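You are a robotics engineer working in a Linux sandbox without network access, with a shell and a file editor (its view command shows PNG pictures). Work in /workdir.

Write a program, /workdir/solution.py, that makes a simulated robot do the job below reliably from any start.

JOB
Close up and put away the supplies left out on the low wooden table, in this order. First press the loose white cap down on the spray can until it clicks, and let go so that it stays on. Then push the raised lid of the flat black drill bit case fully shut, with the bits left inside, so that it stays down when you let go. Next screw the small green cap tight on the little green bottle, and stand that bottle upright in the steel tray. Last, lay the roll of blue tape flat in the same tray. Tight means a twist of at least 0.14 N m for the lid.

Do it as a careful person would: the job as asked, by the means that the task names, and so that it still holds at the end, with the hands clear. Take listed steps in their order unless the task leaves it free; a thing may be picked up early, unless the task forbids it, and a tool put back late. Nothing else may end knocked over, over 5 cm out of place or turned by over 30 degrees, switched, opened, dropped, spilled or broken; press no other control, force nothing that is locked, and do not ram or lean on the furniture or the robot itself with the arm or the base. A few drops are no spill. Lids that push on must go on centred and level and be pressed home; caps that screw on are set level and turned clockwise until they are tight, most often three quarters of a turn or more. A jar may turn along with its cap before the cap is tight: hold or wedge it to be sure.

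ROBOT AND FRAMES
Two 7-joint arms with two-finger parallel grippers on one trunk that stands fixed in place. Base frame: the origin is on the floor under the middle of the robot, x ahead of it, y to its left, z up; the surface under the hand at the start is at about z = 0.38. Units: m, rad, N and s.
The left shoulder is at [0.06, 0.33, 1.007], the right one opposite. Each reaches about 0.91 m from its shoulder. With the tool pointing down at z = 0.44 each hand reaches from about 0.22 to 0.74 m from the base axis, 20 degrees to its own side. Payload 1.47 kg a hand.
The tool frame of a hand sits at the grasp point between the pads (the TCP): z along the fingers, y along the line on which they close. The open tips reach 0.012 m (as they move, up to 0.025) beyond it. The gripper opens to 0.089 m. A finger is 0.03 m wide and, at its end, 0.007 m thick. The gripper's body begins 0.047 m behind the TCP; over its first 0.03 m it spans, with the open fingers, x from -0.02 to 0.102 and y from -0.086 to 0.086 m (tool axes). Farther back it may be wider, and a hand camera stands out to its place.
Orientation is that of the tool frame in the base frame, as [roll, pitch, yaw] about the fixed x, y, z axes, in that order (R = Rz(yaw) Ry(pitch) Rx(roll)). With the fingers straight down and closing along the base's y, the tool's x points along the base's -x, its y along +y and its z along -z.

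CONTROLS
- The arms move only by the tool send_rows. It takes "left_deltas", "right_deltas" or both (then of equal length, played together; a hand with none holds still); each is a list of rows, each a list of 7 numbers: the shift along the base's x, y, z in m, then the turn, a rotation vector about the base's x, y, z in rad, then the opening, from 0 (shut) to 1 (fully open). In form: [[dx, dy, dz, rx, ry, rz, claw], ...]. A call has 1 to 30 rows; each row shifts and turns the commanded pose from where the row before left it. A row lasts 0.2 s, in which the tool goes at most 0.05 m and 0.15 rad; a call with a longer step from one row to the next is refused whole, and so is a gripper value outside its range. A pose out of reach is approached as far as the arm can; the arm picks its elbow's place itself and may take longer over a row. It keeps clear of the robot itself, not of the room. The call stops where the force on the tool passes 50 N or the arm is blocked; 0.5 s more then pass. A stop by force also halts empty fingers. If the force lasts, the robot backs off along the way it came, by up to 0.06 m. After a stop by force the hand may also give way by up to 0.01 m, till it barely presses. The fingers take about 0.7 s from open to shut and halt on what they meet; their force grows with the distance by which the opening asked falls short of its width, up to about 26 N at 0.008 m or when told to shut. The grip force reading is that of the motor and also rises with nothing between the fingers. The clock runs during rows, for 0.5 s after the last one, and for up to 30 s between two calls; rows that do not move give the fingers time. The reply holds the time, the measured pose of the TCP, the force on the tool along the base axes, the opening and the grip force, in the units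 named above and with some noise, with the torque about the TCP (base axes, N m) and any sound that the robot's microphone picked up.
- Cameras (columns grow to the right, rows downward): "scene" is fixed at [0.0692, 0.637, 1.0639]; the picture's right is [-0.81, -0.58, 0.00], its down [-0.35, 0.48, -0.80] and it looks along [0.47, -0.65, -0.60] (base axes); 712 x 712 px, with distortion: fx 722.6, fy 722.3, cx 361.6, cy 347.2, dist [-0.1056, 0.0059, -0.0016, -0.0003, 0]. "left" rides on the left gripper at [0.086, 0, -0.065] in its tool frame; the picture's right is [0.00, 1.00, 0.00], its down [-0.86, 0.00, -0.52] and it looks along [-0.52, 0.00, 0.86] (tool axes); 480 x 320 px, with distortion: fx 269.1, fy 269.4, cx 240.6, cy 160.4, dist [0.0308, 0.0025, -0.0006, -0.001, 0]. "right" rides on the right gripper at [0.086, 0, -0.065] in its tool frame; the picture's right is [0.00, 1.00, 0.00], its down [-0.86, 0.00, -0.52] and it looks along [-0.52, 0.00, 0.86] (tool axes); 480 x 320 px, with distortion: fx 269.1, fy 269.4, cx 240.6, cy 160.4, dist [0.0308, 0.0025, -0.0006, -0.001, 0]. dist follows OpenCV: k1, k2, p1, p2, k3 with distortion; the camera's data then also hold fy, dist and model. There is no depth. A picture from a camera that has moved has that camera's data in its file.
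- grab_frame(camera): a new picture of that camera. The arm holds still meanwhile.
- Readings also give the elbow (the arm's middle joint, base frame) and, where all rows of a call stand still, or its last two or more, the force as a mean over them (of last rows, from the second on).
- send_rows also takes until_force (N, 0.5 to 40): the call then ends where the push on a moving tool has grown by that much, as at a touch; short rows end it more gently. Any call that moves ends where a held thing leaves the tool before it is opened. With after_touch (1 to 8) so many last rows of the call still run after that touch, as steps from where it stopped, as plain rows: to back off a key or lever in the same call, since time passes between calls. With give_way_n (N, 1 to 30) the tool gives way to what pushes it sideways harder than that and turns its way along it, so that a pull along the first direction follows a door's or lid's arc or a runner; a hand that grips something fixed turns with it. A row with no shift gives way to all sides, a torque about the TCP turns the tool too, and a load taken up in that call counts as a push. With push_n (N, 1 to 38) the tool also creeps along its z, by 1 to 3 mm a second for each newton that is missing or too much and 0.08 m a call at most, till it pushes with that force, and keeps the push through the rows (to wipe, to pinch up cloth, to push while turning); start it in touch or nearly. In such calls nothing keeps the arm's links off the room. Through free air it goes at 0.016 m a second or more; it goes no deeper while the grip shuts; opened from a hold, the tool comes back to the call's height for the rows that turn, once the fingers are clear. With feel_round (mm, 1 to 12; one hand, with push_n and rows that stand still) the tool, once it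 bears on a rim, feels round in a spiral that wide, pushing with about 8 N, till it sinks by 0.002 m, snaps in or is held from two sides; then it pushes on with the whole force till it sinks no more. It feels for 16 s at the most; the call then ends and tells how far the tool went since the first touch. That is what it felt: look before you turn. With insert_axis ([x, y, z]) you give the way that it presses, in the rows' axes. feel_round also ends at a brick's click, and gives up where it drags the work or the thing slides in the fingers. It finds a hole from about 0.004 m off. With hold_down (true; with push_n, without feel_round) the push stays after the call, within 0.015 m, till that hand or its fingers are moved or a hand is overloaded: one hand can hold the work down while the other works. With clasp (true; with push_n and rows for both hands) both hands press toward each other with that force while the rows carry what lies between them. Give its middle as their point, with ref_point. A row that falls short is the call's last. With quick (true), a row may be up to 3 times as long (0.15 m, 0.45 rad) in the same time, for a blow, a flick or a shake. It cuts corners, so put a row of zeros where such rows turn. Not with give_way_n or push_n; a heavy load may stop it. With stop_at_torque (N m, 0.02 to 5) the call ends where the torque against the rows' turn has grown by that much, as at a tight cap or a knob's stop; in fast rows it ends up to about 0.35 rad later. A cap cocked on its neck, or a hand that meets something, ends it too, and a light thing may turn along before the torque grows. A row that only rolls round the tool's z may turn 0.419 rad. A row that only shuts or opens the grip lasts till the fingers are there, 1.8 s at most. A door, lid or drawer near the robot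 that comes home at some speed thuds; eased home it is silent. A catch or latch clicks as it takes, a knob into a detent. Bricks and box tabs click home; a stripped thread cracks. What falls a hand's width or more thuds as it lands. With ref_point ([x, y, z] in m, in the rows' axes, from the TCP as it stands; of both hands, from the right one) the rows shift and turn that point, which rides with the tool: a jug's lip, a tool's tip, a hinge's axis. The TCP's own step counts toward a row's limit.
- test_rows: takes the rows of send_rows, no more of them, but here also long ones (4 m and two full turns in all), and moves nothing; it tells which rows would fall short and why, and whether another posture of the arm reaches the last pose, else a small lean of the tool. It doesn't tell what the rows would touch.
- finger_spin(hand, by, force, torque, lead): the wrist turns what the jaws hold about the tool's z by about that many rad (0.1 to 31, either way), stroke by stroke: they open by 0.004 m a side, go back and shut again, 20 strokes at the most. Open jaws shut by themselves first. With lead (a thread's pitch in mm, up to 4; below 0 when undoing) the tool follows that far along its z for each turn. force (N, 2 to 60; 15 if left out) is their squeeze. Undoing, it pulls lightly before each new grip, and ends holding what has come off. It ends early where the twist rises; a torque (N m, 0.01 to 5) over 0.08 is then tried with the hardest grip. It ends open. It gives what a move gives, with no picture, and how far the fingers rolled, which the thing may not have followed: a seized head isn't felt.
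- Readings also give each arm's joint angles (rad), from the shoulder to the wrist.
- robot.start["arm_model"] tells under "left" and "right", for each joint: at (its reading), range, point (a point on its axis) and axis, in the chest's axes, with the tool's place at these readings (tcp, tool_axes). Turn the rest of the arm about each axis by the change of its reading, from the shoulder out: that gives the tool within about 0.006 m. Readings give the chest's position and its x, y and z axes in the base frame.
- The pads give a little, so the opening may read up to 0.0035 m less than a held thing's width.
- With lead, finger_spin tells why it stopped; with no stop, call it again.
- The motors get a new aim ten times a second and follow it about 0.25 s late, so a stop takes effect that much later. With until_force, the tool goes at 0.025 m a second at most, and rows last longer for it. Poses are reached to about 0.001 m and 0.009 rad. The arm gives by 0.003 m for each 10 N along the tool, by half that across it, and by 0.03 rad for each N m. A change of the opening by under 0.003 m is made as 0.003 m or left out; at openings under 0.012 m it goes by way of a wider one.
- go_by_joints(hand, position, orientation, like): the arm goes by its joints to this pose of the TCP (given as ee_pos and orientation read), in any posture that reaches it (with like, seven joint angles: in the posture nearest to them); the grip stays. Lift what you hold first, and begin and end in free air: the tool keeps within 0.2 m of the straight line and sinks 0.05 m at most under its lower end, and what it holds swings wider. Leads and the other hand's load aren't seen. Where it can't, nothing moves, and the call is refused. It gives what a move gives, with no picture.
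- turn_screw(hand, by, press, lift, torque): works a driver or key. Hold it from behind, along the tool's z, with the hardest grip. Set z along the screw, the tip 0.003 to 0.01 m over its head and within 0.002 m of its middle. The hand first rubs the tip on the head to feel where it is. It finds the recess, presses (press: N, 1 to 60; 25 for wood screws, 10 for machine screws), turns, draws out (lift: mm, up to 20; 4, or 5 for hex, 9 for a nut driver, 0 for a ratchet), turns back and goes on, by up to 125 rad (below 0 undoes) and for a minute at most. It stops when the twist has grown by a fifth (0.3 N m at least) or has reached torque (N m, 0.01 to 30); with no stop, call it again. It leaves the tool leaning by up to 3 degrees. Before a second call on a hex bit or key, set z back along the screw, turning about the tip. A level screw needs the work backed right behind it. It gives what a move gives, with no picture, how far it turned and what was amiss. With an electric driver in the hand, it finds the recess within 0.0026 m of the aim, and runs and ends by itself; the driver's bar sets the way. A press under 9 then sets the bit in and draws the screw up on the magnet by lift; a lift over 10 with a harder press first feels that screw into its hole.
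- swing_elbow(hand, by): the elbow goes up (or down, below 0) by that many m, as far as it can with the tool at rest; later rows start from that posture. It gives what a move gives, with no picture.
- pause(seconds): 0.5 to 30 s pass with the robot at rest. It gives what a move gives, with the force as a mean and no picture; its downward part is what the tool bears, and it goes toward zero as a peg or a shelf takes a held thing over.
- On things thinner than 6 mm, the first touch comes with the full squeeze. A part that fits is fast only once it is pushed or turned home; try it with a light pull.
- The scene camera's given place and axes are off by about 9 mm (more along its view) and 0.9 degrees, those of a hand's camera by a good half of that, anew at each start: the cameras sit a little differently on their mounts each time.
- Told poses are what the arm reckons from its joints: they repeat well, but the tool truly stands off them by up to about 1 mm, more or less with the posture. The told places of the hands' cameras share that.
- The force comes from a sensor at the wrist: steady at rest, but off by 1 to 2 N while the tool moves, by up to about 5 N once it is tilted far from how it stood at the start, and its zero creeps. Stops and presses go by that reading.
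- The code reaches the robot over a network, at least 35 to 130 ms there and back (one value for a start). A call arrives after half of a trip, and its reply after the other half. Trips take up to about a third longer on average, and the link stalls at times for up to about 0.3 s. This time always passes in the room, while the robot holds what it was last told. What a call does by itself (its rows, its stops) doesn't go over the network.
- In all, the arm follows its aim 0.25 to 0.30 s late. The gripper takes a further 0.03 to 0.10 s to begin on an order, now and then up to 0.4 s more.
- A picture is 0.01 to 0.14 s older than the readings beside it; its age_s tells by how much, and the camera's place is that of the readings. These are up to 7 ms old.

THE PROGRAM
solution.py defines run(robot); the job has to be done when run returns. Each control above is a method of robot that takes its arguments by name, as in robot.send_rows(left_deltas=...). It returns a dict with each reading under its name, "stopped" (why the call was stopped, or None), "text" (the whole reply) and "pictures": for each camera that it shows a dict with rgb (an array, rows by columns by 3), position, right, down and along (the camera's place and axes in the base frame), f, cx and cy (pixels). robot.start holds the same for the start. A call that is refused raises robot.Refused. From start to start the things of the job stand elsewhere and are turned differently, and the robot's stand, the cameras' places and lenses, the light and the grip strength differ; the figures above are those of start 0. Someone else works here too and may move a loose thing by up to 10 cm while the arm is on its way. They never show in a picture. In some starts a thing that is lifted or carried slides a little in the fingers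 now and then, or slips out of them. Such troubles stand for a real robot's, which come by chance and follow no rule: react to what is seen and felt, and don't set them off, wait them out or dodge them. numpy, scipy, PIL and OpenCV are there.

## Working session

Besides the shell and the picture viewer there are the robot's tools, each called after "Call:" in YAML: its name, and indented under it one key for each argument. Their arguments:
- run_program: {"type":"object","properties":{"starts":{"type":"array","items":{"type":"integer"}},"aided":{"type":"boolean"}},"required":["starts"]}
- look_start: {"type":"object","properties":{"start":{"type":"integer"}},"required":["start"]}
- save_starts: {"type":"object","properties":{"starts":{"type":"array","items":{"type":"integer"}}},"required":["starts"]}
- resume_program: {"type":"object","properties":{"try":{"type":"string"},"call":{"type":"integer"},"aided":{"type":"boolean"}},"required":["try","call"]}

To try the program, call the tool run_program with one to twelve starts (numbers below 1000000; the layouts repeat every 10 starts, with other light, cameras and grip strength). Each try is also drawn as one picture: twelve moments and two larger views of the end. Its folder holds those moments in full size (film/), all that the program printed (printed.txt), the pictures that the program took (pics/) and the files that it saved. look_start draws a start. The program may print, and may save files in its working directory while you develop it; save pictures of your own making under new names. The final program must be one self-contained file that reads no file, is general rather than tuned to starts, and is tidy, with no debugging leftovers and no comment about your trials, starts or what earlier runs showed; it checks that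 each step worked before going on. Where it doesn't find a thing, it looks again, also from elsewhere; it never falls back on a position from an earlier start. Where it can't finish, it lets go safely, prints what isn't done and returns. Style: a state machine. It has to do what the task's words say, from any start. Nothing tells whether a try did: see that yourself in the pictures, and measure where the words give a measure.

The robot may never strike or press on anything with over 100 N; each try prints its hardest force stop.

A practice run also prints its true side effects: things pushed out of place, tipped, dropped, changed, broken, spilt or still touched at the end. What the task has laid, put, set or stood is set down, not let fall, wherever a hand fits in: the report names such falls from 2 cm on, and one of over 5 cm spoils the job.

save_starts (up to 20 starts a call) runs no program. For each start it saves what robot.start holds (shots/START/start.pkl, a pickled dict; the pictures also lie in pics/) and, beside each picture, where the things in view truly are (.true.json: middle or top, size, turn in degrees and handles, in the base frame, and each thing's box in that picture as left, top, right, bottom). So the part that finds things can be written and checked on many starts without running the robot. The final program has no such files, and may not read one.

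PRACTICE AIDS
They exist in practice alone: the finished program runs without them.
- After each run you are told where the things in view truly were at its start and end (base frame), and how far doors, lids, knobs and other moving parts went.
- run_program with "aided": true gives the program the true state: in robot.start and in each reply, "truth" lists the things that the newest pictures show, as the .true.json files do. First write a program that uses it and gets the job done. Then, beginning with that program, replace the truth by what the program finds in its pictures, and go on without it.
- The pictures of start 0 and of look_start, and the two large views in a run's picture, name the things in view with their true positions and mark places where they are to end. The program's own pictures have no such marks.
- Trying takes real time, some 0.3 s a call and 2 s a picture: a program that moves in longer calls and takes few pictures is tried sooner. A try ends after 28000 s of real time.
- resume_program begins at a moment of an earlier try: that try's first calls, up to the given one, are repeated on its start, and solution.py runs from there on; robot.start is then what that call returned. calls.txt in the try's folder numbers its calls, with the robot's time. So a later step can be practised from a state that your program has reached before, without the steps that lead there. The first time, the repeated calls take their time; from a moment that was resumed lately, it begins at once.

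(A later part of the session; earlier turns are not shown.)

```bash
cd /workdir/dev; cat parts/d_job.py
```

```text
# ---------------------------------------------------------------- the job

TRAVEL = 0.64
TILTS = (0.0, 0.15, 0.3, 0.45, 0.6)
STROKE = 0.4
TIGHT = 0.22
ELBOW_UP, ELBOW_OUT = 0.2, 1.0
# Where each hand looks over the table from: x, y, the turn of its wrist, and its tilt.
OUTLOOKS = {'left': ((0.55, 0.12, 0.15, -0.05), (0.45, 0.08, 1.9, -0.3), (0.55, 0.12, 3.6, -0.1)),
            'right': ((0.33, -0.36, 0.35, -0.2), (0.39, -0.08, 1.9, -0.3), (0.49, -0.12, 3.6, -0.1))}


def yaws_of(side):
    return OUTWARD[side] * np.arange(-1.5, 5.4, 0.15)


def descent(poses, *heights):
    """Paths that come down on the poses from these heights above them."""
    return np.stack([moved(poses, up=height) for height in heights], -2)


def hold_path(spot, yaw, tilt):
    """How a slanted hand comes down behind the bottle and in round its body."""
    grip = drawn_back(pose_of(spot + 0.068 * UP, yaw, tilt), 0.012)
    back = -heading(grip[..., 3])
    return np.stack([moved(grip, 0.03 * back, 0.19, -0.6, -0.35), moved(grip, 0.03 * back, 0.14, 0.0, -0.25),
                     moved(grip, 0.03 * back, 0.08, 0.0, -0.15), moved(grip, 0.025 * back, 0.01), grip], -2)


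def screw_path(spot, yaw):
    """How the other hand, facing the one that holds, comes down on the neck and makes a stroke."""
    seated = grasp_of(GREEN_CAP, 0.0).pose_at(spot + CAP_SEAT[BOTTLE] * UP, yaw + np.pi)
    return np.stack([moved(seated, up=0.05, yaw=STROKE), moved(seated, yaw=STROKE), seated,
                     moved(seated, yaw=-STROKE)], -2)


def aside_of(hold):
    """Where the screwing hand swings its elbow out of the way of the arm that holds, and back."""
    return pose_of(np.array([0.52, hold[-1, 1] + 0.2, TRAVEL + 0.01]), hold[-1, 3] + np.pi, 0.0)


class State(enum.Enum):
    SURVEY = enum.auto()
    FETCH_WHITE_CAP = enum.auto()
    FIT_WHITE_CAP = enum.auto()
    PRESS_WHITE_CAP = enum.auto()
    SHUT_CASE = enum.auto()
    STAGE_BOTTLE = enum.auto()
    HOLD_BOTTLE = enum.auto()
    FETCH_GREEN_CAP = enum.auto()
    SEAT_GREEN_CAP = enum.auto()
    TIGHTEN = enum.auto()
    STOW_BOTTLE = enum.auto()
    STOW_TAPE = enum.auto()
    CHECK = enum.auto()
    RECOVER = enum.auto()
    GIVE_UP = enum.auto()
    END = enum.auto()


class Job:
    def __init__(self, robot):
        self.link = Link(robot)
        self.left, self.right = Arm(self.link, 'left'), Arm(self.link, 'right')
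        self.arms = (self.left, self.right)
        self.room = Room()
        self.room.parking = {arm.side: arm.home for arm in self.arms}
        self.things = self.room.things
        self.sight = Sight(robot, self.room)
        self.hold = None
        self.awkward = []
        self.clicked = self.shut = self.tight = False
        self.screwed = 0.0
        self.setbacks = 0

    def run(self):
        state = State.SURVEY
        while state is not State.END:
            print(state.name.lower().replace('_', ' '))
            try:
                state = getattr(self, state.name.lower())()
            except Setback as setback:
                print(f'  setback: {setback}')
                self.setbacks += 1
                state = State.RECOVER if self.setbacks <= 5 else State.GIVE_UP

    def open_steps(self):
        """The steps that are not done, in their order, each with the state that begins it."""
        def stowed(name):
            return name in self.things and TRAY in self.things and self.room.in_tray(name)

        def closed(name):
            return name in self.things and self.things[name].closed

        steps = [(closed(CAN), State.FETCH_WHITE_CAP, 'the white cap is not on the can'),
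                 (self.clicked, State.PRESS_WHITE_CAP, 'the white cap is not pressed home'),
                 (closed(CASE) and self.shut, State.SHUT_CASE, 'the drill bit case is not shut'),
                 (closed(BOTTLE) and self.tight, State.STAGE_BOTTLE, 'the green cap is not tight on the bottle'),
                 (stowed(BOTTLE), State.STOW_BOTTLE, 'the bottle does not stand in the tray'),
                 (stowed(TAPE), State.STOW_TAPE, 'the tape does not lie in the tray')]
        return [(state, words) for done, state, words in steps if not done]

    def next_step(self):
        return next((state for state, _ in self.open_steps()), State.CHECK)

    # -------------------------------------------------- getting there

    def other(self, arm):
        return self.right if arm is self.left else self.left

    def routes(self, arm, goal):
        """Clear ways to a pose, two at each height, the shortest first. Loads go low; empty hands go over everything."""
        start = arm.aim
        near = apart(start, goal) < 0.04 and abs(start[3] - goal[3]) < 0.4
        lowest = min(start[2], goal[2]) if arm.load or near else min(start[2], TRAVEL) if self.hold is not None else TRAVEL
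        vias = [None, *grid(np.arange(0.34, 0.6, 0.06), np.arange(-0.36, 0.37, 0.06))]
        ways = []
        for height, via in itertools.product(np.arange(lowest, max(lowest, 0.72) + 0.01, 0.03), vias):
            way = [moved(pose, up=max(0.0, height - pose[2])) for pose in (start, goal)]
            if via is not None:
                share = apart(start, via) / (apart(start, via) + apart(via, goal) + 1e-9)
                way.insert(1, np.concatenate([via, (way[0] + share * (way[1] - way[0]))[2:]]))
            ways.append((sum(apart(a, b) for a, b in zip(way, way[1:])) + 3 * height + 0.03 * len(way), height, way + [goal]))
        found = collections.Counter()
        for _, height, way in sorted(ways, key=lambda item: item[0]):
            poses = sampled([start] + way)
            if found[height] < 4 and np.isfinite(reach_cost(arm.side, poses[len(poses) // 10:])).all():
                gaps = self.room.gaps(arm.side, poses, arm.span, load=arm.load)
                gaps = np.column_stack([gaps, arm.gap_to(self.other(arm), poses)])
                needed = np.minimum(0.025, np.minimum(gaps[0], gaps[-1]) - 0.002)
                if (gaps.min(0) > needed).all() and gaps[-1, -1] > 0:
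                    found[height] += 1
                    if found[height] in (1, 4):
                        yield way

    def can_return(self, arm, path):
        """Whether an arm can follow a path, clear of the other arm, and get back to its parking place unwound."""
        back = [moved(path[-1], up=max(0.0, TRAVEL - path[-1][2])), self.room.parking[arm.side]]
        if self.hold is not None:
            back = []
        trail, links = arm.trail(arm.joints, [arm.aim, *path, *back], self.room)
        if trail is None or abs(trail[-1, 4]) > 0.6 and self.hold is None:
            return False
        other = self.other(arm)
        gaps = link_gap(links, other.chain.links(other.joints))
        return gaps.min() > min(0.02, gaps[0] - 0.005)

    def travel(self, arm, path, suits=None):
        """Goes to the first pose of a path if the arm can also follow the rest. Returns whether it did."""
        for way in filter(suits, self.routes(arm, path[0])):
            whole = [*way, *path[1:]]
            if self.can_return(arm, whole) and self.link.fits({arm.side: arm.trial_rows(whole)}):
                arm.go(*way)
                return True
        return False

    def parking(self, arm):
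        poses = raised(arm.side, 0.39, OUTWARD[arm.side] * np.arange(-0.1, 0.46, 0.02))
        roomy = self.room.gaps(arm.side, poses, FULL)[:, 1:].min(-1) > 0.06
        return poses[roomy & (OUTWARD[arm.side] * (poses[:, 1] - arm.home[1]) < 0.11)][-1]

    def park(self, arm):
        goal = self.room.parking[arm.side]
        if np.abs(arm.pose - goal).max() > 0.05 and not self.travel(arm, [goal]):
            arm.go(moved(arm.aim, up=max(0.0, 0.7 - arm.pose[2]), tilt=-arm.aim[4]))
            if not self.travel(arm, [goal]):
                raise Setback(f'the {arm.side} hand finds no way back')

    def make_way(self, arm):
        other = self.other(arm)
        if not other.load and not (self.hold is not None and other is self.right):
            self.park(other)

    def travel_to_best(self, options):
        """Of the options (cost, arm, path), goes to the start of the best that its arm can follow. Returns them, or None."""
        failed = []
        for cost, arm, path in sorted((o for o in options if np.isfinite(o[0])), key=lambda o: o[0]):
            if any(arm is other and np.abs((path - tried) * [10, 10, 10, 1, 3]).max() < 0.4 for other, tried in failed):
                continue
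            self.make_way(arm)
            print('    try', arm.side, 'cost %.2f' % cost, path[-1])  #DEV
            if self.travel(arm, path):
                return arm, path
            failed.append((arm, path))
            if len(failed) == 10:
                break
        return None

    def reach(self, options, what):
        chosen = self.travel_to_best(options)
        if not chosen:
            raise Setback(f'no clear way to the {what}')
        return chosen

    def options(self, arm, paths, width, skip=(), extra=0.0, load=None):
        """The paths as options (cost, arm, path), the best first."""
        cost = self.room.cost(arm.side, paths, width, skip, load) + extra
        cost += 0.12 * np.abs(paths[:, 0, 3] - arm.pose[3]) + np.abs(paths[:, -1, 4])
        return [(cost[i], arm, paths[i]) for i in np.argsort(cost)]

    def approach(self, name, plan):
        """Brings a hand over a thing and looks at it there, starting anew if it is not where it was."""
        for _ in range(4):
            was = self.things[name]
            arm, path = self.reach(plan(), name)
            if not self.sight.find(name, [self.sight.look(arm)]):
                self.search(name, arm)
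                continue
            now = self.things[name]
            if apart(was.at, now.at) < 0.008 and abs(wrap(was.yaw - now.yaw)) < 0.1:
                return arm, moved(path, now.at - was.at)
            print('    MOVED', name, was.at, now.at)  #DEV
        raise Setback(f'the {name} does not stay put')

    def overlook(self, arm, point, twist, tilt):
        """The view, if it is to be had, from high over a place with the wrist turned by so much."""
        offsets = np.arange(-0.16, 0.17, 0.04)
        spots = grid(point[0] + offsets, point[1] + offsets, [0.74])
        poses = pose_of(spots, bearing(arm.side, spots) + OUTWARD[arm.side] * twist, tilt)[:, None]
        there = self.travel_to_best(self.options(arm, poses, FULL, extra=15 * apart(spots, point)))
        if not there: print('  setback (note) no outlook')  #DEV
        return [self.sight.look(arm)] if there else []

    def look_round(self):
        """Looks at the whole table with both hands, each from four places, and finds everything on it."""
        views, aside = [], 0.2 * (self.setbacks % 3)
        for arm in self.arms:
            arm.go(pose_of(arm.home[:3], arm.aim[3] + bearing(arm.side, arm.home) - bearing(arm.side, arm.aim), 0.0))
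            arm.straighten()
            views.append(self.sight.look(arm))
        self.sight.find_wall(views)
        self.room.parking = {arm.side: self.parking(arm) for arm in self.arms}
        for arm in self.arms:
            for x, y, twist, tilt in OUTLOOKS[arm.side]:
                views += self.overlook(arm, (x, y + aside / 8), twist + aside, tilt)
            if self.travel(arm, [arm.home]):
                arm.straighten()
            self.park(arm)
        self.sight.survey(views)

    def search(self, name, arm):
        """Looks for a thing from higher up, from one side after another."""
        start, views = arm.aim, []
        for ahead, turn in ((0.0, 0.0), (0.09, 0.0), (0.03, 1.2), (0.03, -1.2), (-0.08, 0.0)):
            if self.travel(arm, [moved(start, ahead * heading(start[3]), up=0.72 - start[2], yaw=turn)]):
                views.append(self.sight.look(arm))
                if self.sight.find(name, views, anywhere=True):
                    return
        raise Setback(f'the {name} is not to be seen')

    def close_in(self, arm, name, poses, force=3.5):
        """Feels its way through poses toward a thing. Returns whether the way was free and the thing stayed put."""
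        start = self.things[name].at
        for pose in poses:
            touched = arm.feel(moved(pose, self.things[name].at - start), force=force)
            if touched or not self.sight.confirm(name, self.sight.look(arm)):
                return False
        return True

    # -------------------------------------------------- taking and setting down

    def placings(self, arm, load, points, hover):
        """Paths, at every yaw, on which a load is set on one of these points."""
        poses = load.pose_at(np.atleast_2d(points)[:, None], yaws_of(arm.side)).reshape(-1, 5)
        return descent(poses, hover, hover / 2, 0.015, 0.0)

    def take(self, name, onward, arms=None, tilts=TILTS):
        """Picks a thing up. `onward` gives the options for delivering a given load with a given arm."""
        def plan():
            options = []
            for arm, tilt in itertools.product(arms or self.arms, tilts):
                load = grasp_of(name, tilt, self.things[name].closed)
                paths = self.placings(arm, load, self.things[name].at, 0.07)
                extra, _, delivery = onward(arm, load)[0]
                extra += (4 * tilt if HEIGHT[name] < 0.03 else 0.0) + 0.06 * np.abs(paths[:, 0, 3] - delivery[0, 3])
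                extra += self.room.cost(arm.side, paths[:, -1:], load.width, [name]) / 2
                grasps = self.options(arm, paths, min(load.width + 0.024, FULL), [name], extra)
                cost, _, grasp = grasps[0]
                if np.isfinite(cost):
                    lifted = moved(grasp[-1], up=delivery[0, 2] - grasp[-1, 2])
                    trail, _ = arm.trail(arm.joints, [arm.aim, *grasp, lifted, *delivery], self.room, gap=0.02)
                    print('      grasp', arm.side, tilt, 'cost %.2f' % cost, 'yaws', grasp[0, 3].round(2), delivery[0, 3].round(2), None if trail is None else (np.abs(trail[:, 5]).min().round(2), trail[-1].round(1)))  #DEV
                    options += [(cost + (4.0 if trail is None else max(abs(trail[-1, 4]) - 1.0, 0.0)), arm, path) for cost, _, path in grasps]
            return options

        for _ in range(3):
            for arm in arms or self.arms:
                if arm.width < FULL and self.hold is None or arm is self.left:
                    arm.width = FULL
            arm, path = self.approach(name, plan)
            load = grasp_of(name, path[-1, 4], self.things[name].closed)
            arm.width = min(load.width + 0.024, FULL)
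            if self.close_in(arm, name, path[1::2]):
                arm.settle(load.pose_at(self.things[name].at, path[-1, 3]))
                width = arm.grip(0.0)
                if -0.2 * load.width - 0.002 < width - load.width < 0.008 and self.lift(arm, replace(load, width=width)):
                    return arm
                arm.grip(load.width + 0.024)
            arm.go(moved(arm.aim, up=path[0, 2] - arm.aim[2]))
< truncated lines 302-400 >
...(height) < 0.009)
        self.clicked = self.press(arm, 17.0, 0.014)
        arm.grip(FULL)
        self.things[CAN].closed = True
        arm.go(moved(arm.aim, up=0.07))
        if not self.sight.find(CAN, [self.sight.look(arm)]) or not self.things[CAN].closed:
            self.clicked = False
            raise Setback('the white cap did not stay on the can')
        return self.next_step()

    def press(self, arm, force, depth):
        """Presses down by steps till it snaps or the force is reached, and eases off. Returns whether it snapped."""
        rest, start = arm.read('contact_force')[2], arm.aim[2]
        while not self.link.snapped and start - arm.aim[2] < depth and arm.read('contact_force')[2] - rest < force:
            arm.nudge(up=-0.002)
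        snapped = self.link.snapped
        arm.nudge(up=max(arm.pose[2] - arm.aim[2], 0.0), rows=2)
        return snapped

    def press_white_cap(self):
        top = CAP_SEAT[CAN] + HEIGHT[WHITE_CAP]

        def plan():
            options = []
            for arm, tilt in itertools.product(self.arms, TILTS):
                tips = pose_of(self.things[CAN].at + UP * (top + 0.015 * np.sin(tilt)), yaws_of(arm.side), tilt)
                tips = moved(drawn_back(tips, tip_length(0.0)), 0.012 * np.sign(tilt) * heading(tips[:, 3]))
                options += self.options(arm, descent(tips, 0.05, 0.0), FULL, [CAN])
            return options

        arm, path = self.approach(CAN, plan)
        arm.grip(0.0)
        if arm.feel(moved(path[-1], up=-0.006)):
            snapped = self.press(arm, 30.0, 0.024)
            self.clicked = snapped or arm.pose[2] - path[-1, 2] < 0.0015
        arm.go(path[0])
        arm.grip(FULL)
        if not self.clicked:
            raise Setback('the white cap does not go home')
        return self.next_step()

    def lid_options(self):
        """Paths that begin over the case, come down behind its lid and sweep the lid shut."""
        case, options = self.things[CASE], []
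        back = heading(case.yaw)
        angles = np.radians([90, 90, 90, 70, 50, 30, 15, 0])[:, None]
        lid = case.at + CASE_SIZE[0] * back + (CASE_SIZE[2] + 0.005) * UP
        lid = lid + 0.044 * (np.sin(angles) * UP - np.cos(angles) * back) + (0.012 + 0.004 * np.sin(angles)) * back
        lid[:2] += (0.018 - 0.056 * min(np.cos(case.lid), 0.0)) * back
        lid[0] += 0.06 * UP
        lid[-1] = lid[-2] * [1, 1, 0] + (TABLE + 0.0255) * UP
        for arm, tilt, aside in itertools.product(self.arms, TILTS[:4], (-0.035, 0.0, 0.035)):
            yaws = yaws_of(arm.side)[:, None]
            sweep = pose_of(lid + aside * heading(case.yaw + np.pi / 2) + 0.015 * np.sin(tilt) * UP, yaws, tilt)
            sweep = drawn_back(sweep, tip_length(0.0))
            above = drawn_back(pose_of(case.at + CASE_SIZE[2] * UP, yaws, tilt), 0.135)
            extra = 0.5 * np.abs(np.sin(yaws[:, 0] - case.yaw)) + 15 * abs(aside) + self.room.cost(arm.side, above, FULL, [CASE])
            options += self.options(arm, np.concatenate([above, (above + sweep[:, :1]) / 2, sweep], 1), 0.0, [CASE], extra)
        return options

    def shut_case(self):
        arm, (above, _, over, behind, *arc, shut) = self.approach(CASE, self.lid_options)
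        arm.grip(0.0)
        arm.go(over)
        if arm.feel(behind):
            arm.go(over)
            raise Setback('something is in the way behind the lid')
        arm.feel(*arc, force=8.0)
        touched = arm.feel(moved(shut, up=-0.006))
        if touched:
            self.press(arm, 10.0, 0.012)
        self.shut = touched and abs(arm.pose[2] - shut[2]) < 0.004
        arm.go(moved(arm.aim, up=0.06), above)
        arm.grip(FULL)
        if not (self.sight.find(CASE, [self.sight.look(arm)]) and self.things[CASE].closed and self.shut):
            raise Setback('the lid of the case is not down')
        return self.next_step()

    def holds(self, spots, margin, worst=np.inf):
        """Yields spots, and paths to them, at which the right hand can hold the bottle while the left one screws."""
        rows = np.array([[*spot, bearing('right', spot) + off_line, tilt] for spot in spots
                         for off_line in np.arange(-0.9, -0.25, 0.075) for tilt in (0.87, 0.96)])
        spot, yaw, tilt = rows[:, :3], rows[:, 3], rows[:, 4]
        cost = 4 * np.abs(apart(spot, SHOULDER['right']) - 0.54) + np.abs(yaw - bearing('right', spot) + 0.5) + 4 * (0.96 - tilt)
        cost += self.room.cost('right', hold_path(spot, yaw, tilt), FULL, [BOTTLE])
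        cost += self.room.cost('left', screw_path(spot, yaw), 0.04, [BOTTLE, GREEN_CAP, 'right'])
        if GREEN_CAP in self.things:
            cost += 20 * np.clip(0.2 - apart(spot, self.things[GREEN_CAP].at), 0, None)
        cost += sum(10 * (apart(spot, other) < 0.03) for other in self.awkward)
        for i in np.argsort(cost)[:300]:
            if cost[i] >= worst:
                return
            hold = hold_path(spot[i], yaw[i], tilt[i])
            if self.room_to_screw(spot[i], hold, margin):
                print('    hold', rows[i], 'cost %.2f' % cost[i], 'rank', (cost < cost[i]).sum())  #DEV
                yield spot[i], hold

    def room_to_screw(self, spot, hold, margin, way=()):
        """Whether the right arm, having come by this way to hold the bottle, leaves the left one room to screw."""
        left, right = self.arms
        aside, strokes = aside_of(hold), screw_path(spot, hold[-1, 3])
        _, holder = right.trail(right.chain.straight(right.home), [right.home, *way, *hold], self.room, margin)
        joints, _ = left.trail(left.chain.straight(left.home), [left.home, aside], self.room)
        if holder is None or joints is None:
            return False
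        joints = left.chain.swung(joints[-1], aside, ELBOW_OUT)
        _, screwer = left.trail(joints, [aside, moved(strokes[0], up=0.06), *strokes], self.room)
        return screwer is not None and link_gap(screwer, holder[-1]).min() > 0.02 + margin / 15

    def spot_to_hold(self, spots, worst=np.inf):
        """The best of these spots at which the bottle can be held in more than one way, or None."""
        ways = collections.Counter()
        for spot, _ in self.holds(spots, 0.22, worst):
            ways[tuple(spot)] += 1
            if ways[tuple(spot)] == 2:
                return tuple(spot)
        return None

    def stage_bottle(self):
        """Brings bottle and cap to where the two hands can work on them."""
        if not self.things[BOTTLE].closed:
            paths = self.placings(self.left, grasp_of(GREEN_CAP, 0.0), self.things[GREEN_CAP].at, 0.07)
            if self.room.cost('left', paths, 0.05, [GREEN_CAP]).min() > 8:
                self.shift(GREEN_CAP, self.free_spots(GREEN_CAP, [0.45, 0.25]))
        if not self.room.in_tray(BOTTLE) and self.spot_to_hold([self.things[BOTTLE].at], 5.0):
            return State.HOLD_BOTTLE
        spots = self.room.spots(0.02)
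        spot = self.spot_to_hold(spots[self.room.free_radius(spots, [BOTTLE]) > RADIUS[BOTTLE] + 0.015])
        if not spot:
            raise Setback('there is no room to hold the bottle')
        self.shift(BOTTLE, np.array(spot))
        return State.HOLD_BOTTLE

    def hold_bottle(self):
        arm, bottle = self.right, self.things[BOTTLE]
        self.park(self.left)
        self.park(arm)
        arm.go(arm.home)
        arm.straighten()
        holds = list(itertools.islice(self.holds([bottle.at], 0.1), 5))
        self.awkward.append(bottle.at)
        for spot, path in holds:
            if self.travel(arm, [*path, *path[-2::-1]], lambda way: self.room_to_screw(spot, path, 0.08, way)):
                self.hold = path
                break
        else:
            raise Setback('the bottle cannot be held where it stands')
        for pose in self.hold[1:3]:
            arm.go(pose)
            if not self.sight.confirm(BOTTLE, self.sight.look(arm), 0.012):
                raise Setback('the bottle is not where it stood')
            self.things[BOTTLE] = bottle
        if arm.feel(*self.hold[3:], force=5.0):
            raise Setback('the holding hand met something')
        arm.settle(self.hold[-1])
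        if abs(arm.grip(0.0) - 2 * RADIUS[BOTTLE]) > 0.005:
            raise Setback('the bottle is not between the fingers')
        self.awkward.pop()
        if not self.things[BOTTLE].closed:
            return State.FETCH_GREEN_CAP
        self.elbow_out()
        return State.TIGHTEN

    def elbow_out(self):
        if not self.travel(self.left, [aside_of(self.hold)]):
            raise Setback('the screwing hand cannot get ready')
        self.left.swing(ELBOW_OUT)

    def let_bottle_go(self):
        left, right = self.arms
        if left.pose[2] < 0.7 and self.travel(left, [aside_of(self.hold)]):
            left.swing(ELBOW_UP)
        self.park(left)
        path, self.hold = self.hold, None
        right.grip(FULL)
        right.go(*[pose for pose in path[-2::-1] if pose[2] > right.pose[2]])
        self.park(right)
        if not left.load:
            left.go(left.home)
            left.straighten()

    def neck_options(self, *_):
        return [(0.0, self.left, screw_path(self.things[BOTTLE].at, self.hold[-1, 3]))]

    def fetch_green_cap(self):
        self.take(GREEN_CAP, lambda arm, load: [(0.0, arm, aside_of(self.hold)[None])], [self.left], [0.0])
        self.elbow_out()
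        return State.SEAT_GREEN_CAP

    def seat_green_cap(self):
        def settle(height):
            if 0.004 < height < 0.014:
                arm.nudge(rows=2, push_n=8, feel_round=4)
            return abs(arm.foot[2] - TABLE - CAP_SEAT[BOTTLE]) < 0.004

        arm = self.left
        self.put_on(arm, BOTTLE, self.neck_options, 0.02, settle)
        self.things[BOTTLE].at = np.append(arm.foot[:2], TABLE)
        self.things[BOTTLE].closed, self.screwed = True, 0.0
        arm.grip(0.04)
        return State.TIGHTEN

    def tighten(self):
        arm = self.left
        path = screw_path(self.things[BOTTLE].at, self.hold[-1, 3])
        if apart(arm.pose, path[0]) > 0.01:
            _, path = self.approach(BOTTLE, self.neck_options)
            arm.grip(0.04)
        start, twist = path[1], 0.0
        for _ in range(14):
            sunk = 0.0025 * min(self.screwed / 4.7, 1.0)
            arm.settle(moved(start, up=-0.0005 - sunk))
            rest = arm.read('torque')[2]
            if abs(arm.grip(0.0) - 2 * RADIUS[GREEN_CAP]) > 0.003:
                raise Setback('the green cap is not between the fingers')
            stopped = twist > 0.08 or arm.nudge(-0.0004, -2 * STROKE, 8, stop_at_torque=0.13)
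            twist = arm.read('torque')[2] - rest
            while (stopped or twist > 0.08) and twist < TIGHT and start[3] - arm.pose[3] < 2 * STROKE + 0.1:
                arm.nudge(yaw=-0.04)
                twist = arm.read('torque')[2] - rest
            self.screwed += start[3] - arm.pose[3]
            print('    screwed %.2f twist %.2f holder %.2f' % (self.screwed, twist, self.right.read('torque')[2]))  #DEV
            arm.grip(0.04)
            if twist >= TIGHT:
                break
        else:
            raise Setback('the green cap does not get tight')
        if self.screwed < 2.5:
            raise Setback('the green cap is cocked')
        self.tight = True
        arm.go(moved(arm.aim, up=0.07))
        self.let_bottle_go()
        return self.next_step()

    def tray_points(self, name):
        """Places on the tray's floor for a thing, clear of the walls and of what lies there."""
        tray = self.things[TRAY]
        x, y = np.subtract(TRAY_FLOOR[:2], RADIUS[name] + 0.005)
        local = grid([-x, -x + 0.006, x - 0.006, x], np.linspace(-y, y, 5), [TRAY_FLOOR[2]])
        return tray.at + local @ turned(tray.yaw).T

    def tray_options(self, arm, load, points, extra):
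        paths = self.placings(arm, load, points, 0.04)
        return self.options(arm, paths, load.release, (), np.repeat(extra, len(paths) // len(points)), load)

    def room_for_tape(self, point):
        """What it would cost to lay the tape in the tray with the bottle standing on this point."""
        bottle = self.things.get(BOTTLE)
        self.things[BOTTLE] = Thing(BOTTLE, point, closed=True)
        points = self.tray_points(TAPE)
        points = points[apart(points, point) > 0.06]
        cost = min(self.tray_options(arm, grasp_of(TAPE, 0.0), points, np.zeros(len(points)))[0][0] for arm in self.arms)
        self.things.pop(BOTTLE)
        if bottle:
            self.things[BOTTLE] = bottle
        return min(cost, 50.0)

    def stow(self, name):
        def choices():
            points = self.tray_points(name)
            if name == TAPE:
                extra = np.zeros(len(points))
            else:
                points = points[[1, 2, 3, -4, -3, -2]]
                extra = np.array([self.room_for_tape(point) for point in points])
            return points, extra + sum(30 * np.exp(-apart(points, point) / 0.008) for point in blocked)

        blocked = []
        places = choices()
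        arm = self.take(name, lambda arm, load: self.tray_options(arm, load, *places))
        for _ in range(3):
            _, path = self.approach(TRAY, lambda: self.tray_options(arm, arm.load, *choices()))
            if self.set_down(arm, path, TRAY):
                view = self.sight.look(arm)
                self.sight.find(TRAY, [view])
                if not self.sight.find(name, [view]) or not self.room.in_tray(name):
                    raise Setback(f'the {name} is not in the tray')
                return self.next_step()
            blocked.append(arm.foot)
        raise Setback(f'the {name} does not come down on the floor of the tray')

    def stow_bottle(self):
        return self.stow(BOTTLE)

    def stow_tape(self):
        return self.stow(TAPE)

    def check(self):
        for arm in self.arms:
            self.park(arm)
        self.look_round()
        if self.open_steps():
            raise Setback(self.open_steps()[0][1])
        print('the job is done')
        return State.END

    def free_hands(self):
        for arm in self.arms:
            if not arm.load and not (arm is self.right and self.hold is not None):
                arm.grip(max(arm.width, arm.read('opening') + 0.012))
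        if self.hold is not None:
            self.let_bottle_go()
        for arm in self.arms:
            if arm.load:
                self.set_on_table(arm, self.free_spots(arm.load.name, [max(arm.pose[0], 0.42), arm.pose[1]]))
        for arm in self.arms:
            self.park(arm)
            arm.grip(FULL)

    def recover(self):
        self.free_hands()
        return State.SURVEY

    def give_up(self):
        try:
            self.free_hands()
        except Setback as setback:
            print(f'  setback: {setback}')
        for _, words in self.open_steps():
            print(f'not done: {words}')
        return State.END


def run(robot):
    Job(robot).run()
```

```bash
cd /workdir/dev; cat parts/b_vision.py parts/b_shapes.py
```

```text
# ---------------------------------------------------------------- sight

# What a fit has to score where the thing was last seen. Elsewhere it needs STRANGE more;
# a thing that has been missed though it stayed put is hard to make out, and needs FAINT less.
LEAST_SCORE = {TRAY: 0.42, CAN: 0.27, BOTTLE: 0.36, CASE: 0.44, TAPE: 0.48, GREEN_CAP: 0.42, WHITE_CAP: 0.3}
STRANGE, FAINT = 0.07, 0.1
BODY_OF = {WHITE_CAP: CAN, GREEN_CAP: BOTTLE}
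LID_ANGLES = (0.0, 0.25, 0.6, 1.0, 1.4, 1.75, 2.05)
SLIDING = np.diag([0.01, 0.01, 0, 0, 0, 0.1])[[0, 1, 5]]


def states_of(thing):
    """The thing open and closed, as far as it can be either."""
    if thing.name == CASE:
        return [replace(thing, lid=lid, closed=lid == 0) for lid in LID_ANGLES]
    return [replace(thing, closed=closed) for closed in ((False, True) if thing.name in CAP_SEAT else (False,))]


def held_as_seen(view, pivot, resting):
    """The load of a view as it truly lies, or None.

    While it rests on the table its height is known. Once it is lifted it slides up or down
    between the pads far more easily than forth or back, and only the bottle is long enough to swing.
    """
    held, matcher = view.load, Matcher([view], [], held=True)
    ahead, across, _ = turned(held.yaw).T
    long = held.name == BOTTLE
    spread = [0.002, 0.002, 0.0] if resting else [0.0015 if long else 0.0002, 0.0005, 0.004]
    freedom = np.vstack([np.pad(np.diag(spread) @ [ahead, across, UP], ((0, 0), (0, 3))),
                         0.02 * (long and not resting) * np.append(np.cross(across, held.at - pivot), across)])
    slides = grid(np.arange(-0.008, 0.0081, 0.002), [0.0] if resting else np.arange(-0.02, 0.0141, 0.002)) @ [ahead, UP]

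    def doubt(slide):
        return (10 if long or resting else 30) * np.abs(slide @ ahead) + 2 * np.abs(slide @ UP)

    likely = np.argsort(doubt(slides) - matcher.scores(held, slides, COARSE, 80))[:5]
    fits = [matcher.refined(replace(held, at=held.at + slide), freedom) for slide in [0.0, *slides[likely]]]
    best = max(fits, key=lambda fit: matcher.score(fit) - doubt(fit.at - held.at))
    best.score = matcher.score(best)  #DEV
    return best if matcher.score(best) > 0.2 else None


class Sight:
    """Takes pictures with the hands' cameras and keeps what the room knows up to date."""

    def __init__(self, robot, room):
        self.robot, self.room, self.things = robot, room, room.things
        self.mounts = {side: np.zeros(6) for side in SHOULDER}
        self.missed, self.faint = set(), set()

    def look(self, arm, resting=False):
        """A new view from this hand. If it holds something, that is measured again too."""
        reply = self.robot.grab_frame(camera=arm.side)
        fingers = finger_corners(arm.pose[:3], arm.axes, arm.read('opening'))
        view = View(reply['pictures'][arm.side], self.mounts[arm.side], fingers, arm.load and arm.load.held(arm))
        record(self, arm, reply)  #DEV
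        if arm.load:
            self.inspect_load(arm, view, resting)
        return view

    def find_wall(self, views):
        self.room.wall = self.room.wall or wall_line(views)
        if not self.room.wall:
            raise Setback('the back edge of the table is not to be seen')

    def places(self, middle, reach, step):
        """Points of the table top round a middle."""
        offsets = np.arange(-(reach // step), reach // step + 1) * step
        places = grid(middle[0] + offsets, middle[1] + offsets, [TABLE])
        depth = self.room.wall[1] - places @ heading(self.room.wall[0])
        return places[(apart(places, middle) < reach) & (depth > 0) & (depth < TABLE_DEPTH + 0.02) & (places[:, 0] > 0.18)]

    def locate(self, name, views, middle, reach, was=None):
        """The best fit of a thing within reach of a place, and by how much it scores over the least.

        With `was`, the thing is taken to be turned much like that.
        """
        matcher = Matcher(views, [thing for thing in self.things.values() if thing.name not in (name, TRAY)])
        distance = min(view.eye[2] for view in views) - TABLE - HEIGHT.get(name, 0) / 2
        step = (0.017 if name in (CASE, TRAY) else 0.014) * max(distance, 0.08)
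        yaws = {TRAY: np.arange(20) * np.pi / 20, CASE: np.arange(24) * np.pi / 12}.get(name, [0.0])
        if was and len(yaws) > 1:
            yaws = was.yaw + np.array([-0.1, 0.0, 0.1])
        states = states_of(Thing(name, np.zeros(3)))[::5 if name == CASE else 1]
        places = self.places(middle, reach, step)
        if name != TRAY and TRAY in self.things:
            places = places[self.room.free_radius(places, [name, TRAY]) > 0]
            places[:, 2] += TRAY_FLOOR[2] * self.room.over_tray(places)
        guesses = matcher.guesses([replace(state, yaw=yaw) for state in states for yaw in yaws], places, step, 3 if was else 6)
        guesses += [was] if was else []
        if not guesses:
            return None, -1.0
        freedom = SLIDING[:3 if len(yaws) > 1 else 2]
        best = max((matcher.refined(guess, freedom) for guess in guesses), key=matcher.score)
        flips = (0.0, np.pi) if name == CASE else (0.0,)
        fits = [matcher.refined(replace(state, yaw=wrap(state.yaw + flip)), freedom) for flip in flips for state in states_of(best)]
        best = max(fits, key=matcher.evidence)
        report(self, views, best, [matcher.score(best)] + [matcher.evidence(fit) / (abs(matcher.evidence(best)) + 1) for fit in fits if len(fits) > 1], reach)  #DEV
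        return best, matcher.score(best) - LEAST_SCORE[name] + (FAINT * (name in self.faint) if was else -STRANGE)

    def note(self, thing):
        """Keeps where a thing is. The tray, alike either way round, keeps the nearer turn; a cap lying about is not on."""
        if thing.name == TRAY and TRAY in self.things:
            thing.yaw = self.things[TRAY].yaw + wrap(2 * (thing.yaw - self.things[TRAY].yaw)) / 2
        self.things[thing.name] = thing
        for cap, body in BODY_OF.items():
            if cap in self.things and body in self.things:
                self.things[body].closed = False

    def accept(self, name, thing, margin):
        """Keeps a new fit of a known thing if it is good enough. Returns whether it was."""
        if margin < 0:
            self.missed.add(name)
            return False
        if name in self.missed and apart(thing.at, self.things[name].at) < 0.004:
            self.faint.add(name)
        self.missed.discard(name)
        self.note(thing)
        return True

    def confirm(self, name, view, within=0.006):
        """Whether a thing is still where it was, give or take a little; its place is made more exact."""
        was = self.things[name]
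        thing, margin = self.locate(name, [view], was.at, within + 0.002, was)
        return apart(thing.at, was.at) < within and self.accept(name, replace(was, at=thing.at, yaw=thing.yaw), margin)

    def find(self, name, views, anywhere=False):
        """Looks for a thing where it was and then all round there. Returns whether it was found."""
        was = self.things[name]
        fits = [self.locate(name, views, was.at, 0.012, was)]
        if anywhere or fits[0][1] < STRANGE + FAINT * (name in self.faint):
            fits.append(self.locate(name, views, was.at, 0.15))
        return self.accept(name, *max(fits, key=lambda fit: fit[1]))

    def survey(self, views):
        """Finds everything on the table anew. A cap that is nowhere else has to be seen on its can or bottle."""
        first = not self.room.footprints
        if first:
            calibrate(views, self.room.wall)
            self.room.wall = wall_line(views) or self.room.wall
        for name in set(self.things) - {TRAY}:
            del self.things[name]
        missing = []
        for name in LEAST_SCORE:
            body = self.things.get(BODY_OF.get(name))
            thing, margin = self.locate(name, views, (0.45, 0.0), 0.65)
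            if margin > (0.15 if body and body.closed else 0.0):
                self.note(thing)
            elif not (body and body.closed):
                missing.append(name)
        if missing:
            raise Setback(f'the {missing[0]} is not to be seen')
        if first:
            self.room.footprints = [thing.at for thing in self.things.values()]
            self.room.bolts = self.bolts(views)

    def bolts(self, views):
        """Places along a long wall of the tray, in its own frame, where small parts break up the straight edges."""
        tray, along = self.things[TRAY], np.arange(-0.058, 0.0581, 0.002)
        local = np.array([[grid(along, [side * y], [0.012]) for y in (0.042, 0.024)] for side in (-1, 1)])
        rough, seen = 0.0, 1e-6
        for view in views:
            pixels = view.project(tray.at + local @ turned(tray.yaw).T)
            grey, clear = sample(view.tints, pixels)[..., 0], sample(view.clear, pixels).min(-1, keepdims=True)
            rough, seen = rough + clear * np.tanh(np.abs(np.gradient(grey, axis=-1)) / 0.1), seen + clear
        excess = cv2.blur(-np.diff(rough / seen, axis=1)[:, 0], (7, 1))
        side = np.clip(excess, 0, None).sum(1).argmax()
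        print('    bolts', np.clip(excess, 0, None).sum(1), excess.max(1))  #DEV
        return list(local[side, 0, ::5][excess[side, ::5] > max(0.35 * excess.max(), 0.1)] * [1, 1, 0])

    def inspect_load(self, arm, view, resting):
        """Measures how the load lies in the hand."""
        held = held_as_seen(view, arm.pose[:3], resting)
        report_load(self, arm, view, held)  #DEV
        if held:
            arm.load.foot = (held.at - arm.pose[:3]) @ arm.axes
            if abs((held.axis - view.load.axis) @ heading(held.yaw)) > 0.035:
                arm.load.level = arm.pose[4] + np.arcsin(held.axis @ heading(held.yaw))
            view.load = held


# ---------------------------------------------------------------- shapes

# A paint says how a surface differs from wood in brightness, greenness and blueness.
PLAIN, DARK, LIGHT, GREEN, BLUE = np.float32([[0, 0, 0], [-1, 0, 0], [0.5, 0, 0], [0, 1, 0], [0, 0, 1]])
RING = heading(np.arange(32) * np.pi / 16)
CEILING = 2.0


def lathe(paint, *rings):
    return np.concatenate([radius * RING + height * UP for radius, height in rings]), paint


def slab(paint, x, y, corner, *heights):
    rim = corner * RING + np.sign(RING + 0.01 * np.roll(RING, -8, 0)) * [x - corner, y - corner, 0]
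    return np.concatenate([rim + height * UP for height in heights]), paint


def white_cap_shape(_, foot=0.0):
    top = (0.0293, foot + 0.051)
    return [lathe(PLAIN, (0.0328, foot), (0.0317, foot + 0.048), top), lathe(PLAIN, top)]


def green_cap_shape(_, foot=0.0):
    return [lathe(GREEN, (0.0136, foot), (0.0136, foot + 0.0155)), lathe(GREEN, (0.0136, foot + 0.0155))]


def tape_shape(_):
    return [lathe(BLUE, (0.031, 0.0), (0.031, 0.019)), lathe(BLUE, (0.031, 0.019)), lathe(BLUE, (0.0183, 0.019))]


def can_shape(can):
    body = [lathe(PLAIN, (0.032, 0.0), (0.032, 0.133)), lathe(BLUE, (0.032, 0.133), (0.032, 0.147))]
    dome = [lathe(PLAIN, (0.032, 0.147), (0.0125, 0.166)), lathe(PLAIN, (0.013, 0.167)),
            lathe(PLAIN, (0.008, 0.167), (0.008, 0.177))]
    return body + (white_cap_shape(can, 0.147) if can.closed else dome)


def bottle_shape(bottle):
    body = [lathe(GREEN, (0.021, 0.0), (0.021, 0.0285)), lathe(DARK / 2, (0.021, 0.0285), (0.021, 0.0755)),
            lathe(GREEN, (0.021, 0.0755), (0.021, 0.086), (0.012, 0.11)), lathe(GREEN, (0.0135, 0.1115))]
    neck = [lathe(GREEN, (0.0105, 0.1115), (0.0105, 0.128)), lathe(GREEN + DARK, (0.0095, 0.128))]
    return body + (green_cap_shape(bottle, 0.1155) if bottle.closed else neck)


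def case_shape(case):
    hinge, swing = np.multiply(CASE_SIZE, [1, 0, 1]), Rotation.from_euler('y', case.lid)
    tab = grid([-0.0355, -0.027], [-0.0145, 0.0145], [0.021, 0.024])
    lid, _ = slab(DARK, 0.027, 0.059, 0.002, 0.02, 0.025)
    return [slab(DARK, 0.0275, 0.059, 0.002, 0.0, 0.0195)] + [(hinge + swing.apply(part - hinge), DARK) for part in (tab, lid)]


def tray_shape(_):
    return [slab(LIGHT, 0.0805, 0.0555, 0.0215, 0.0235), slab(DARK / 2, 0.0775, 0.0525, 0.0185, 0.0235)]


SHAPES = {CAN: can_shape, BOTTLE: bottle_shape, CASE: case_shape, TRAY: tray_shape, TAPE: tape_shape,
          GREEN_CAP: green_cap_shape, WHITE_CAP: white_cap_shape}


def parts_of(thing):
    """The thing as convex parts (corners, paint) in the base frame, from the bottom up."""
    turn = Rotation.align_vectors(thing.axis, UP)[0].as_matrix() @ turned(thing.yaw) * [1, thing.squeeze, 1]
    return [(thing.at + corners @ turn.T, paint) for corners, paint in SHAPES[thing.name](thing)]


def outline(view, parts, count):
    """About so many points on the edges that these parts show in a view: places, normals, steps in paint, spacing."""
    hulls = []
    for corners, _ in parts:
        pixels = view.project(corners)
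        order = cv2.convexHull(pixels, returnPoints=False)[:, 0]
        order = np.append(order, order[0])
        sides = np.diff(pixels[order], axis=0)
        way = np.append(0.0, np.cumsum(np.linalg.norm(sides, axis=1)))
        hulls.append((corners[order], pixels[order[:-1]], unit(sides[:, ::-1] * [1, -1]), way))
    spacing, rows = 0.6 * sum(way[-1] for *_, way in hulls) / count + 1e-3, []
    for k, (corners, _, normals, way) in enumerate(hulls):
        at = np.arange(spacing / 2, way[-1], spacing)
        rows.append(np.column_stack([*(np.interp(at, way, column) for column in corners.T),
                                     normals[np.searchsorted(way, at) - 1], np.full(len(at), k)]))
    rows = np.concatenate(rows)
    points, normals, own = rows[:, :3], rows[:, 3:5], rows[:, 5].astype(int)
    pixels, beyond = view.project(points), np.zeros((len(rows), 3))
    shown = np.ones(len(rows), bool)
    for k, (_, corners, sides, _) in enumerate(hulls):
        on, past = ((p @ sides.T - np.sum(corners * sides, 1)).max(1) for p in (pixels, pixels + 2 * normals))
        shown &= (own >= k) | (on > 0.5)
        beyond[(own != k) & (past < 0)] = parts[k][1]
    steps = np.array([paint for _, paint in parts])[own] - beyond
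    return np.float32(points[shown]), np.float32(normals[shown]), np.float32(steps[shown]), spacing


class Matcher:
    """Fits the shape of one thing to the edges in some views, leaving out what other things hide."""

    def __init__(self, views, others, held=False):
        self.views, self.depths = views, []
        parts = sorted((corners for other in others for corners, _ in parts_of(other)), key=lambda c: c[:, 2].max())
        for view in views:
            depth = np.full_like(view.clear, CEILING)
            for corners in parts:
                view.hide(depth, corners, CEILING - corners[:, 2].max() - 0.01)
            for corners, _ in parts_of(view.load) if view.load and not held else ():
                view.hide(depth, corners, 0.0)
            self.depths.append(depth * view.clear)

    def fits(self, thing, shifts, blur, count):
        """For each view: how much of the shifted thing's outline is borne out, how much could be, and its spacing."""
        parts, shifts = parts_of(thing), np.float32(shifts)[:, None]
        for view, depth in zip(self.views, self.depths):
            points, normals, steps, spacing = outline(view, parts, count)
            pixels = view.project(points + shifts)
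            shown = sample(depth, pixels) + points[:, 2] > CEILING
            if shown.any():
                x, y = normals.T
                edges = sample(view.edges[blur], pixels)
                fits = edges[..., 0] * (x * x - y * y) + edges[..., 1] * 2 * x * y
                painted, weights = steps.any(1), np.linalg.norm(steps, axis=1)
                inner, outer = (sample(view.tints, pixels[:, painted] + side * (1 + blur) * normals[painted]) for side in (-1, 1))
                fits[:, painted] += weights[painted] * np.tanh(np.einsum('spc,pc->sp', inner - outer, unit(steps[painted])) / 0.4)
                yield np.sum(fits * shown, 1), shown @ (1 + weights), spacing

    def scores(self, thing, shifts, blur, count):
        """How well the thing fits (at most 1) when shifted by each of these."""
        fit, most = np.zeros(len(shifts)), 0.2 * count * np.sqrt(len(self.views))
        for borne_out, shown, _ in self.fits(thing, shifts, blur, count):
            fit, most = fit + borne_out, most + shown
        return fit / most

    def guesses(self, variants, places, step, count):
        """The best few of these variants of a thing, each at its own one of these places."""
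        rows, tiles = [np.zeros((0, 5))], np.floor(places[:, :2] / (24 * step)) @ [1, 1000]
        for variant, tile in itertools.product(range(len(variants)), np.unique(tiles)):
            near = places[tiles == tile]
            scores = self.scores(replace(variants[variant], at=near.mean(0)), near - near.mean(0), COARSE, 40)
            rows.append(np.column_stack([scores, near, np.full(len(near), variant)]))
        rows, found = np.concatenate(rows), []
        while len(rows) and len(found) < count:
            best = rows[rows[:, 0].argmax()]
            found.append(replace(variants[int(best[4])], at=best[1:4]))
            rows = rows[(apart(rows[:, 1:], best[1:]) > 1.5 * step) | (np.abs(rows[:, 4] - best[4]) > 1)]
        return found

    def refined(self, thing, freedom, blurs=(3.0, 2.0, 1.5, 1.0, 0.8, 0.8)):
        """Draws the thing onto the nearest edges. Each row of `freedom` is a likely shift and turn of it."""
        done, offsets = np.zeros(len(freedom)), np.arange(-9, 9.1, 0.5, dtype=np.float32)
        for blur in blurs:
            parts, square, pull = parts_of(thing), np.eye(len(freedom)), -done
            for view, depth in zip(self.views, self.depths):
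                points, normals, steps, _ = outline(view, parts, 160)
                pixels = view.project(points)
                line = pixels[:, None] + offsets[:, None] * normals[:, None]
                tints = sample(view.tints, line)
                fall = tints[:, :-2] - tints[:, 2:]
                size = np.linalg.norm(fall, axis=-1)
                peaks = (size >= np.roll(size, 1, 1)) & (size > np.roll(size, -1, 1))
                peaks &= sample(depth, line[:, 1:-1]) + points[:, 2:] > CEILING
                agrees = np.einsum('ptc,pc->pt', unit(fall), steps)
                likely = peaks * size ** 2 / (size ** 2 + 4 * EDGE ** 2) * np.exp(agrees - offsets[1:-1] ** 2 / (2 * blur ** 2))
                likely /= likely.sum(1, keepdims=True) + 0.1
                moves = 0.01 * (freedom[:, None, :3] + np.cross(freedom[:, None, 3:], points - thing.at))
                slopes = np.sum((view.project(points + moves) - view.project(np.float64(points))) * normals, -1) / 0.01
                square = square + 0.2 * (slopes * likely.sum(1)) @ slopes.T
                pull = pull + 0.2 * slopes @ (likely @ offsets[1:-1])
            change = 1.3 * np.linalg.solve(square, pull)
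            done, (shift, turn) = done + change, np.split(change @ freedom, 2)
            thing = replace(thing, at=thing.at + shift, yaw=thing.yaw + turn[2], axis=Rotation.from_rotvec(turn).apply(thing.axis))
        return thing

    def score(self, thing):
        return self.scores(thing, np.zeros((1, 3)), FINE, 160)[0]

    def evidence(self, thing):
        """The length of edge that speaks for the thing, less what speaks against it."""
        return sum(spacing * (fit[0] - 0.35 * most[0]) for fit, most, spacing in self.fits(thing, np.zeros((1, 3)), FINE, 240))
```

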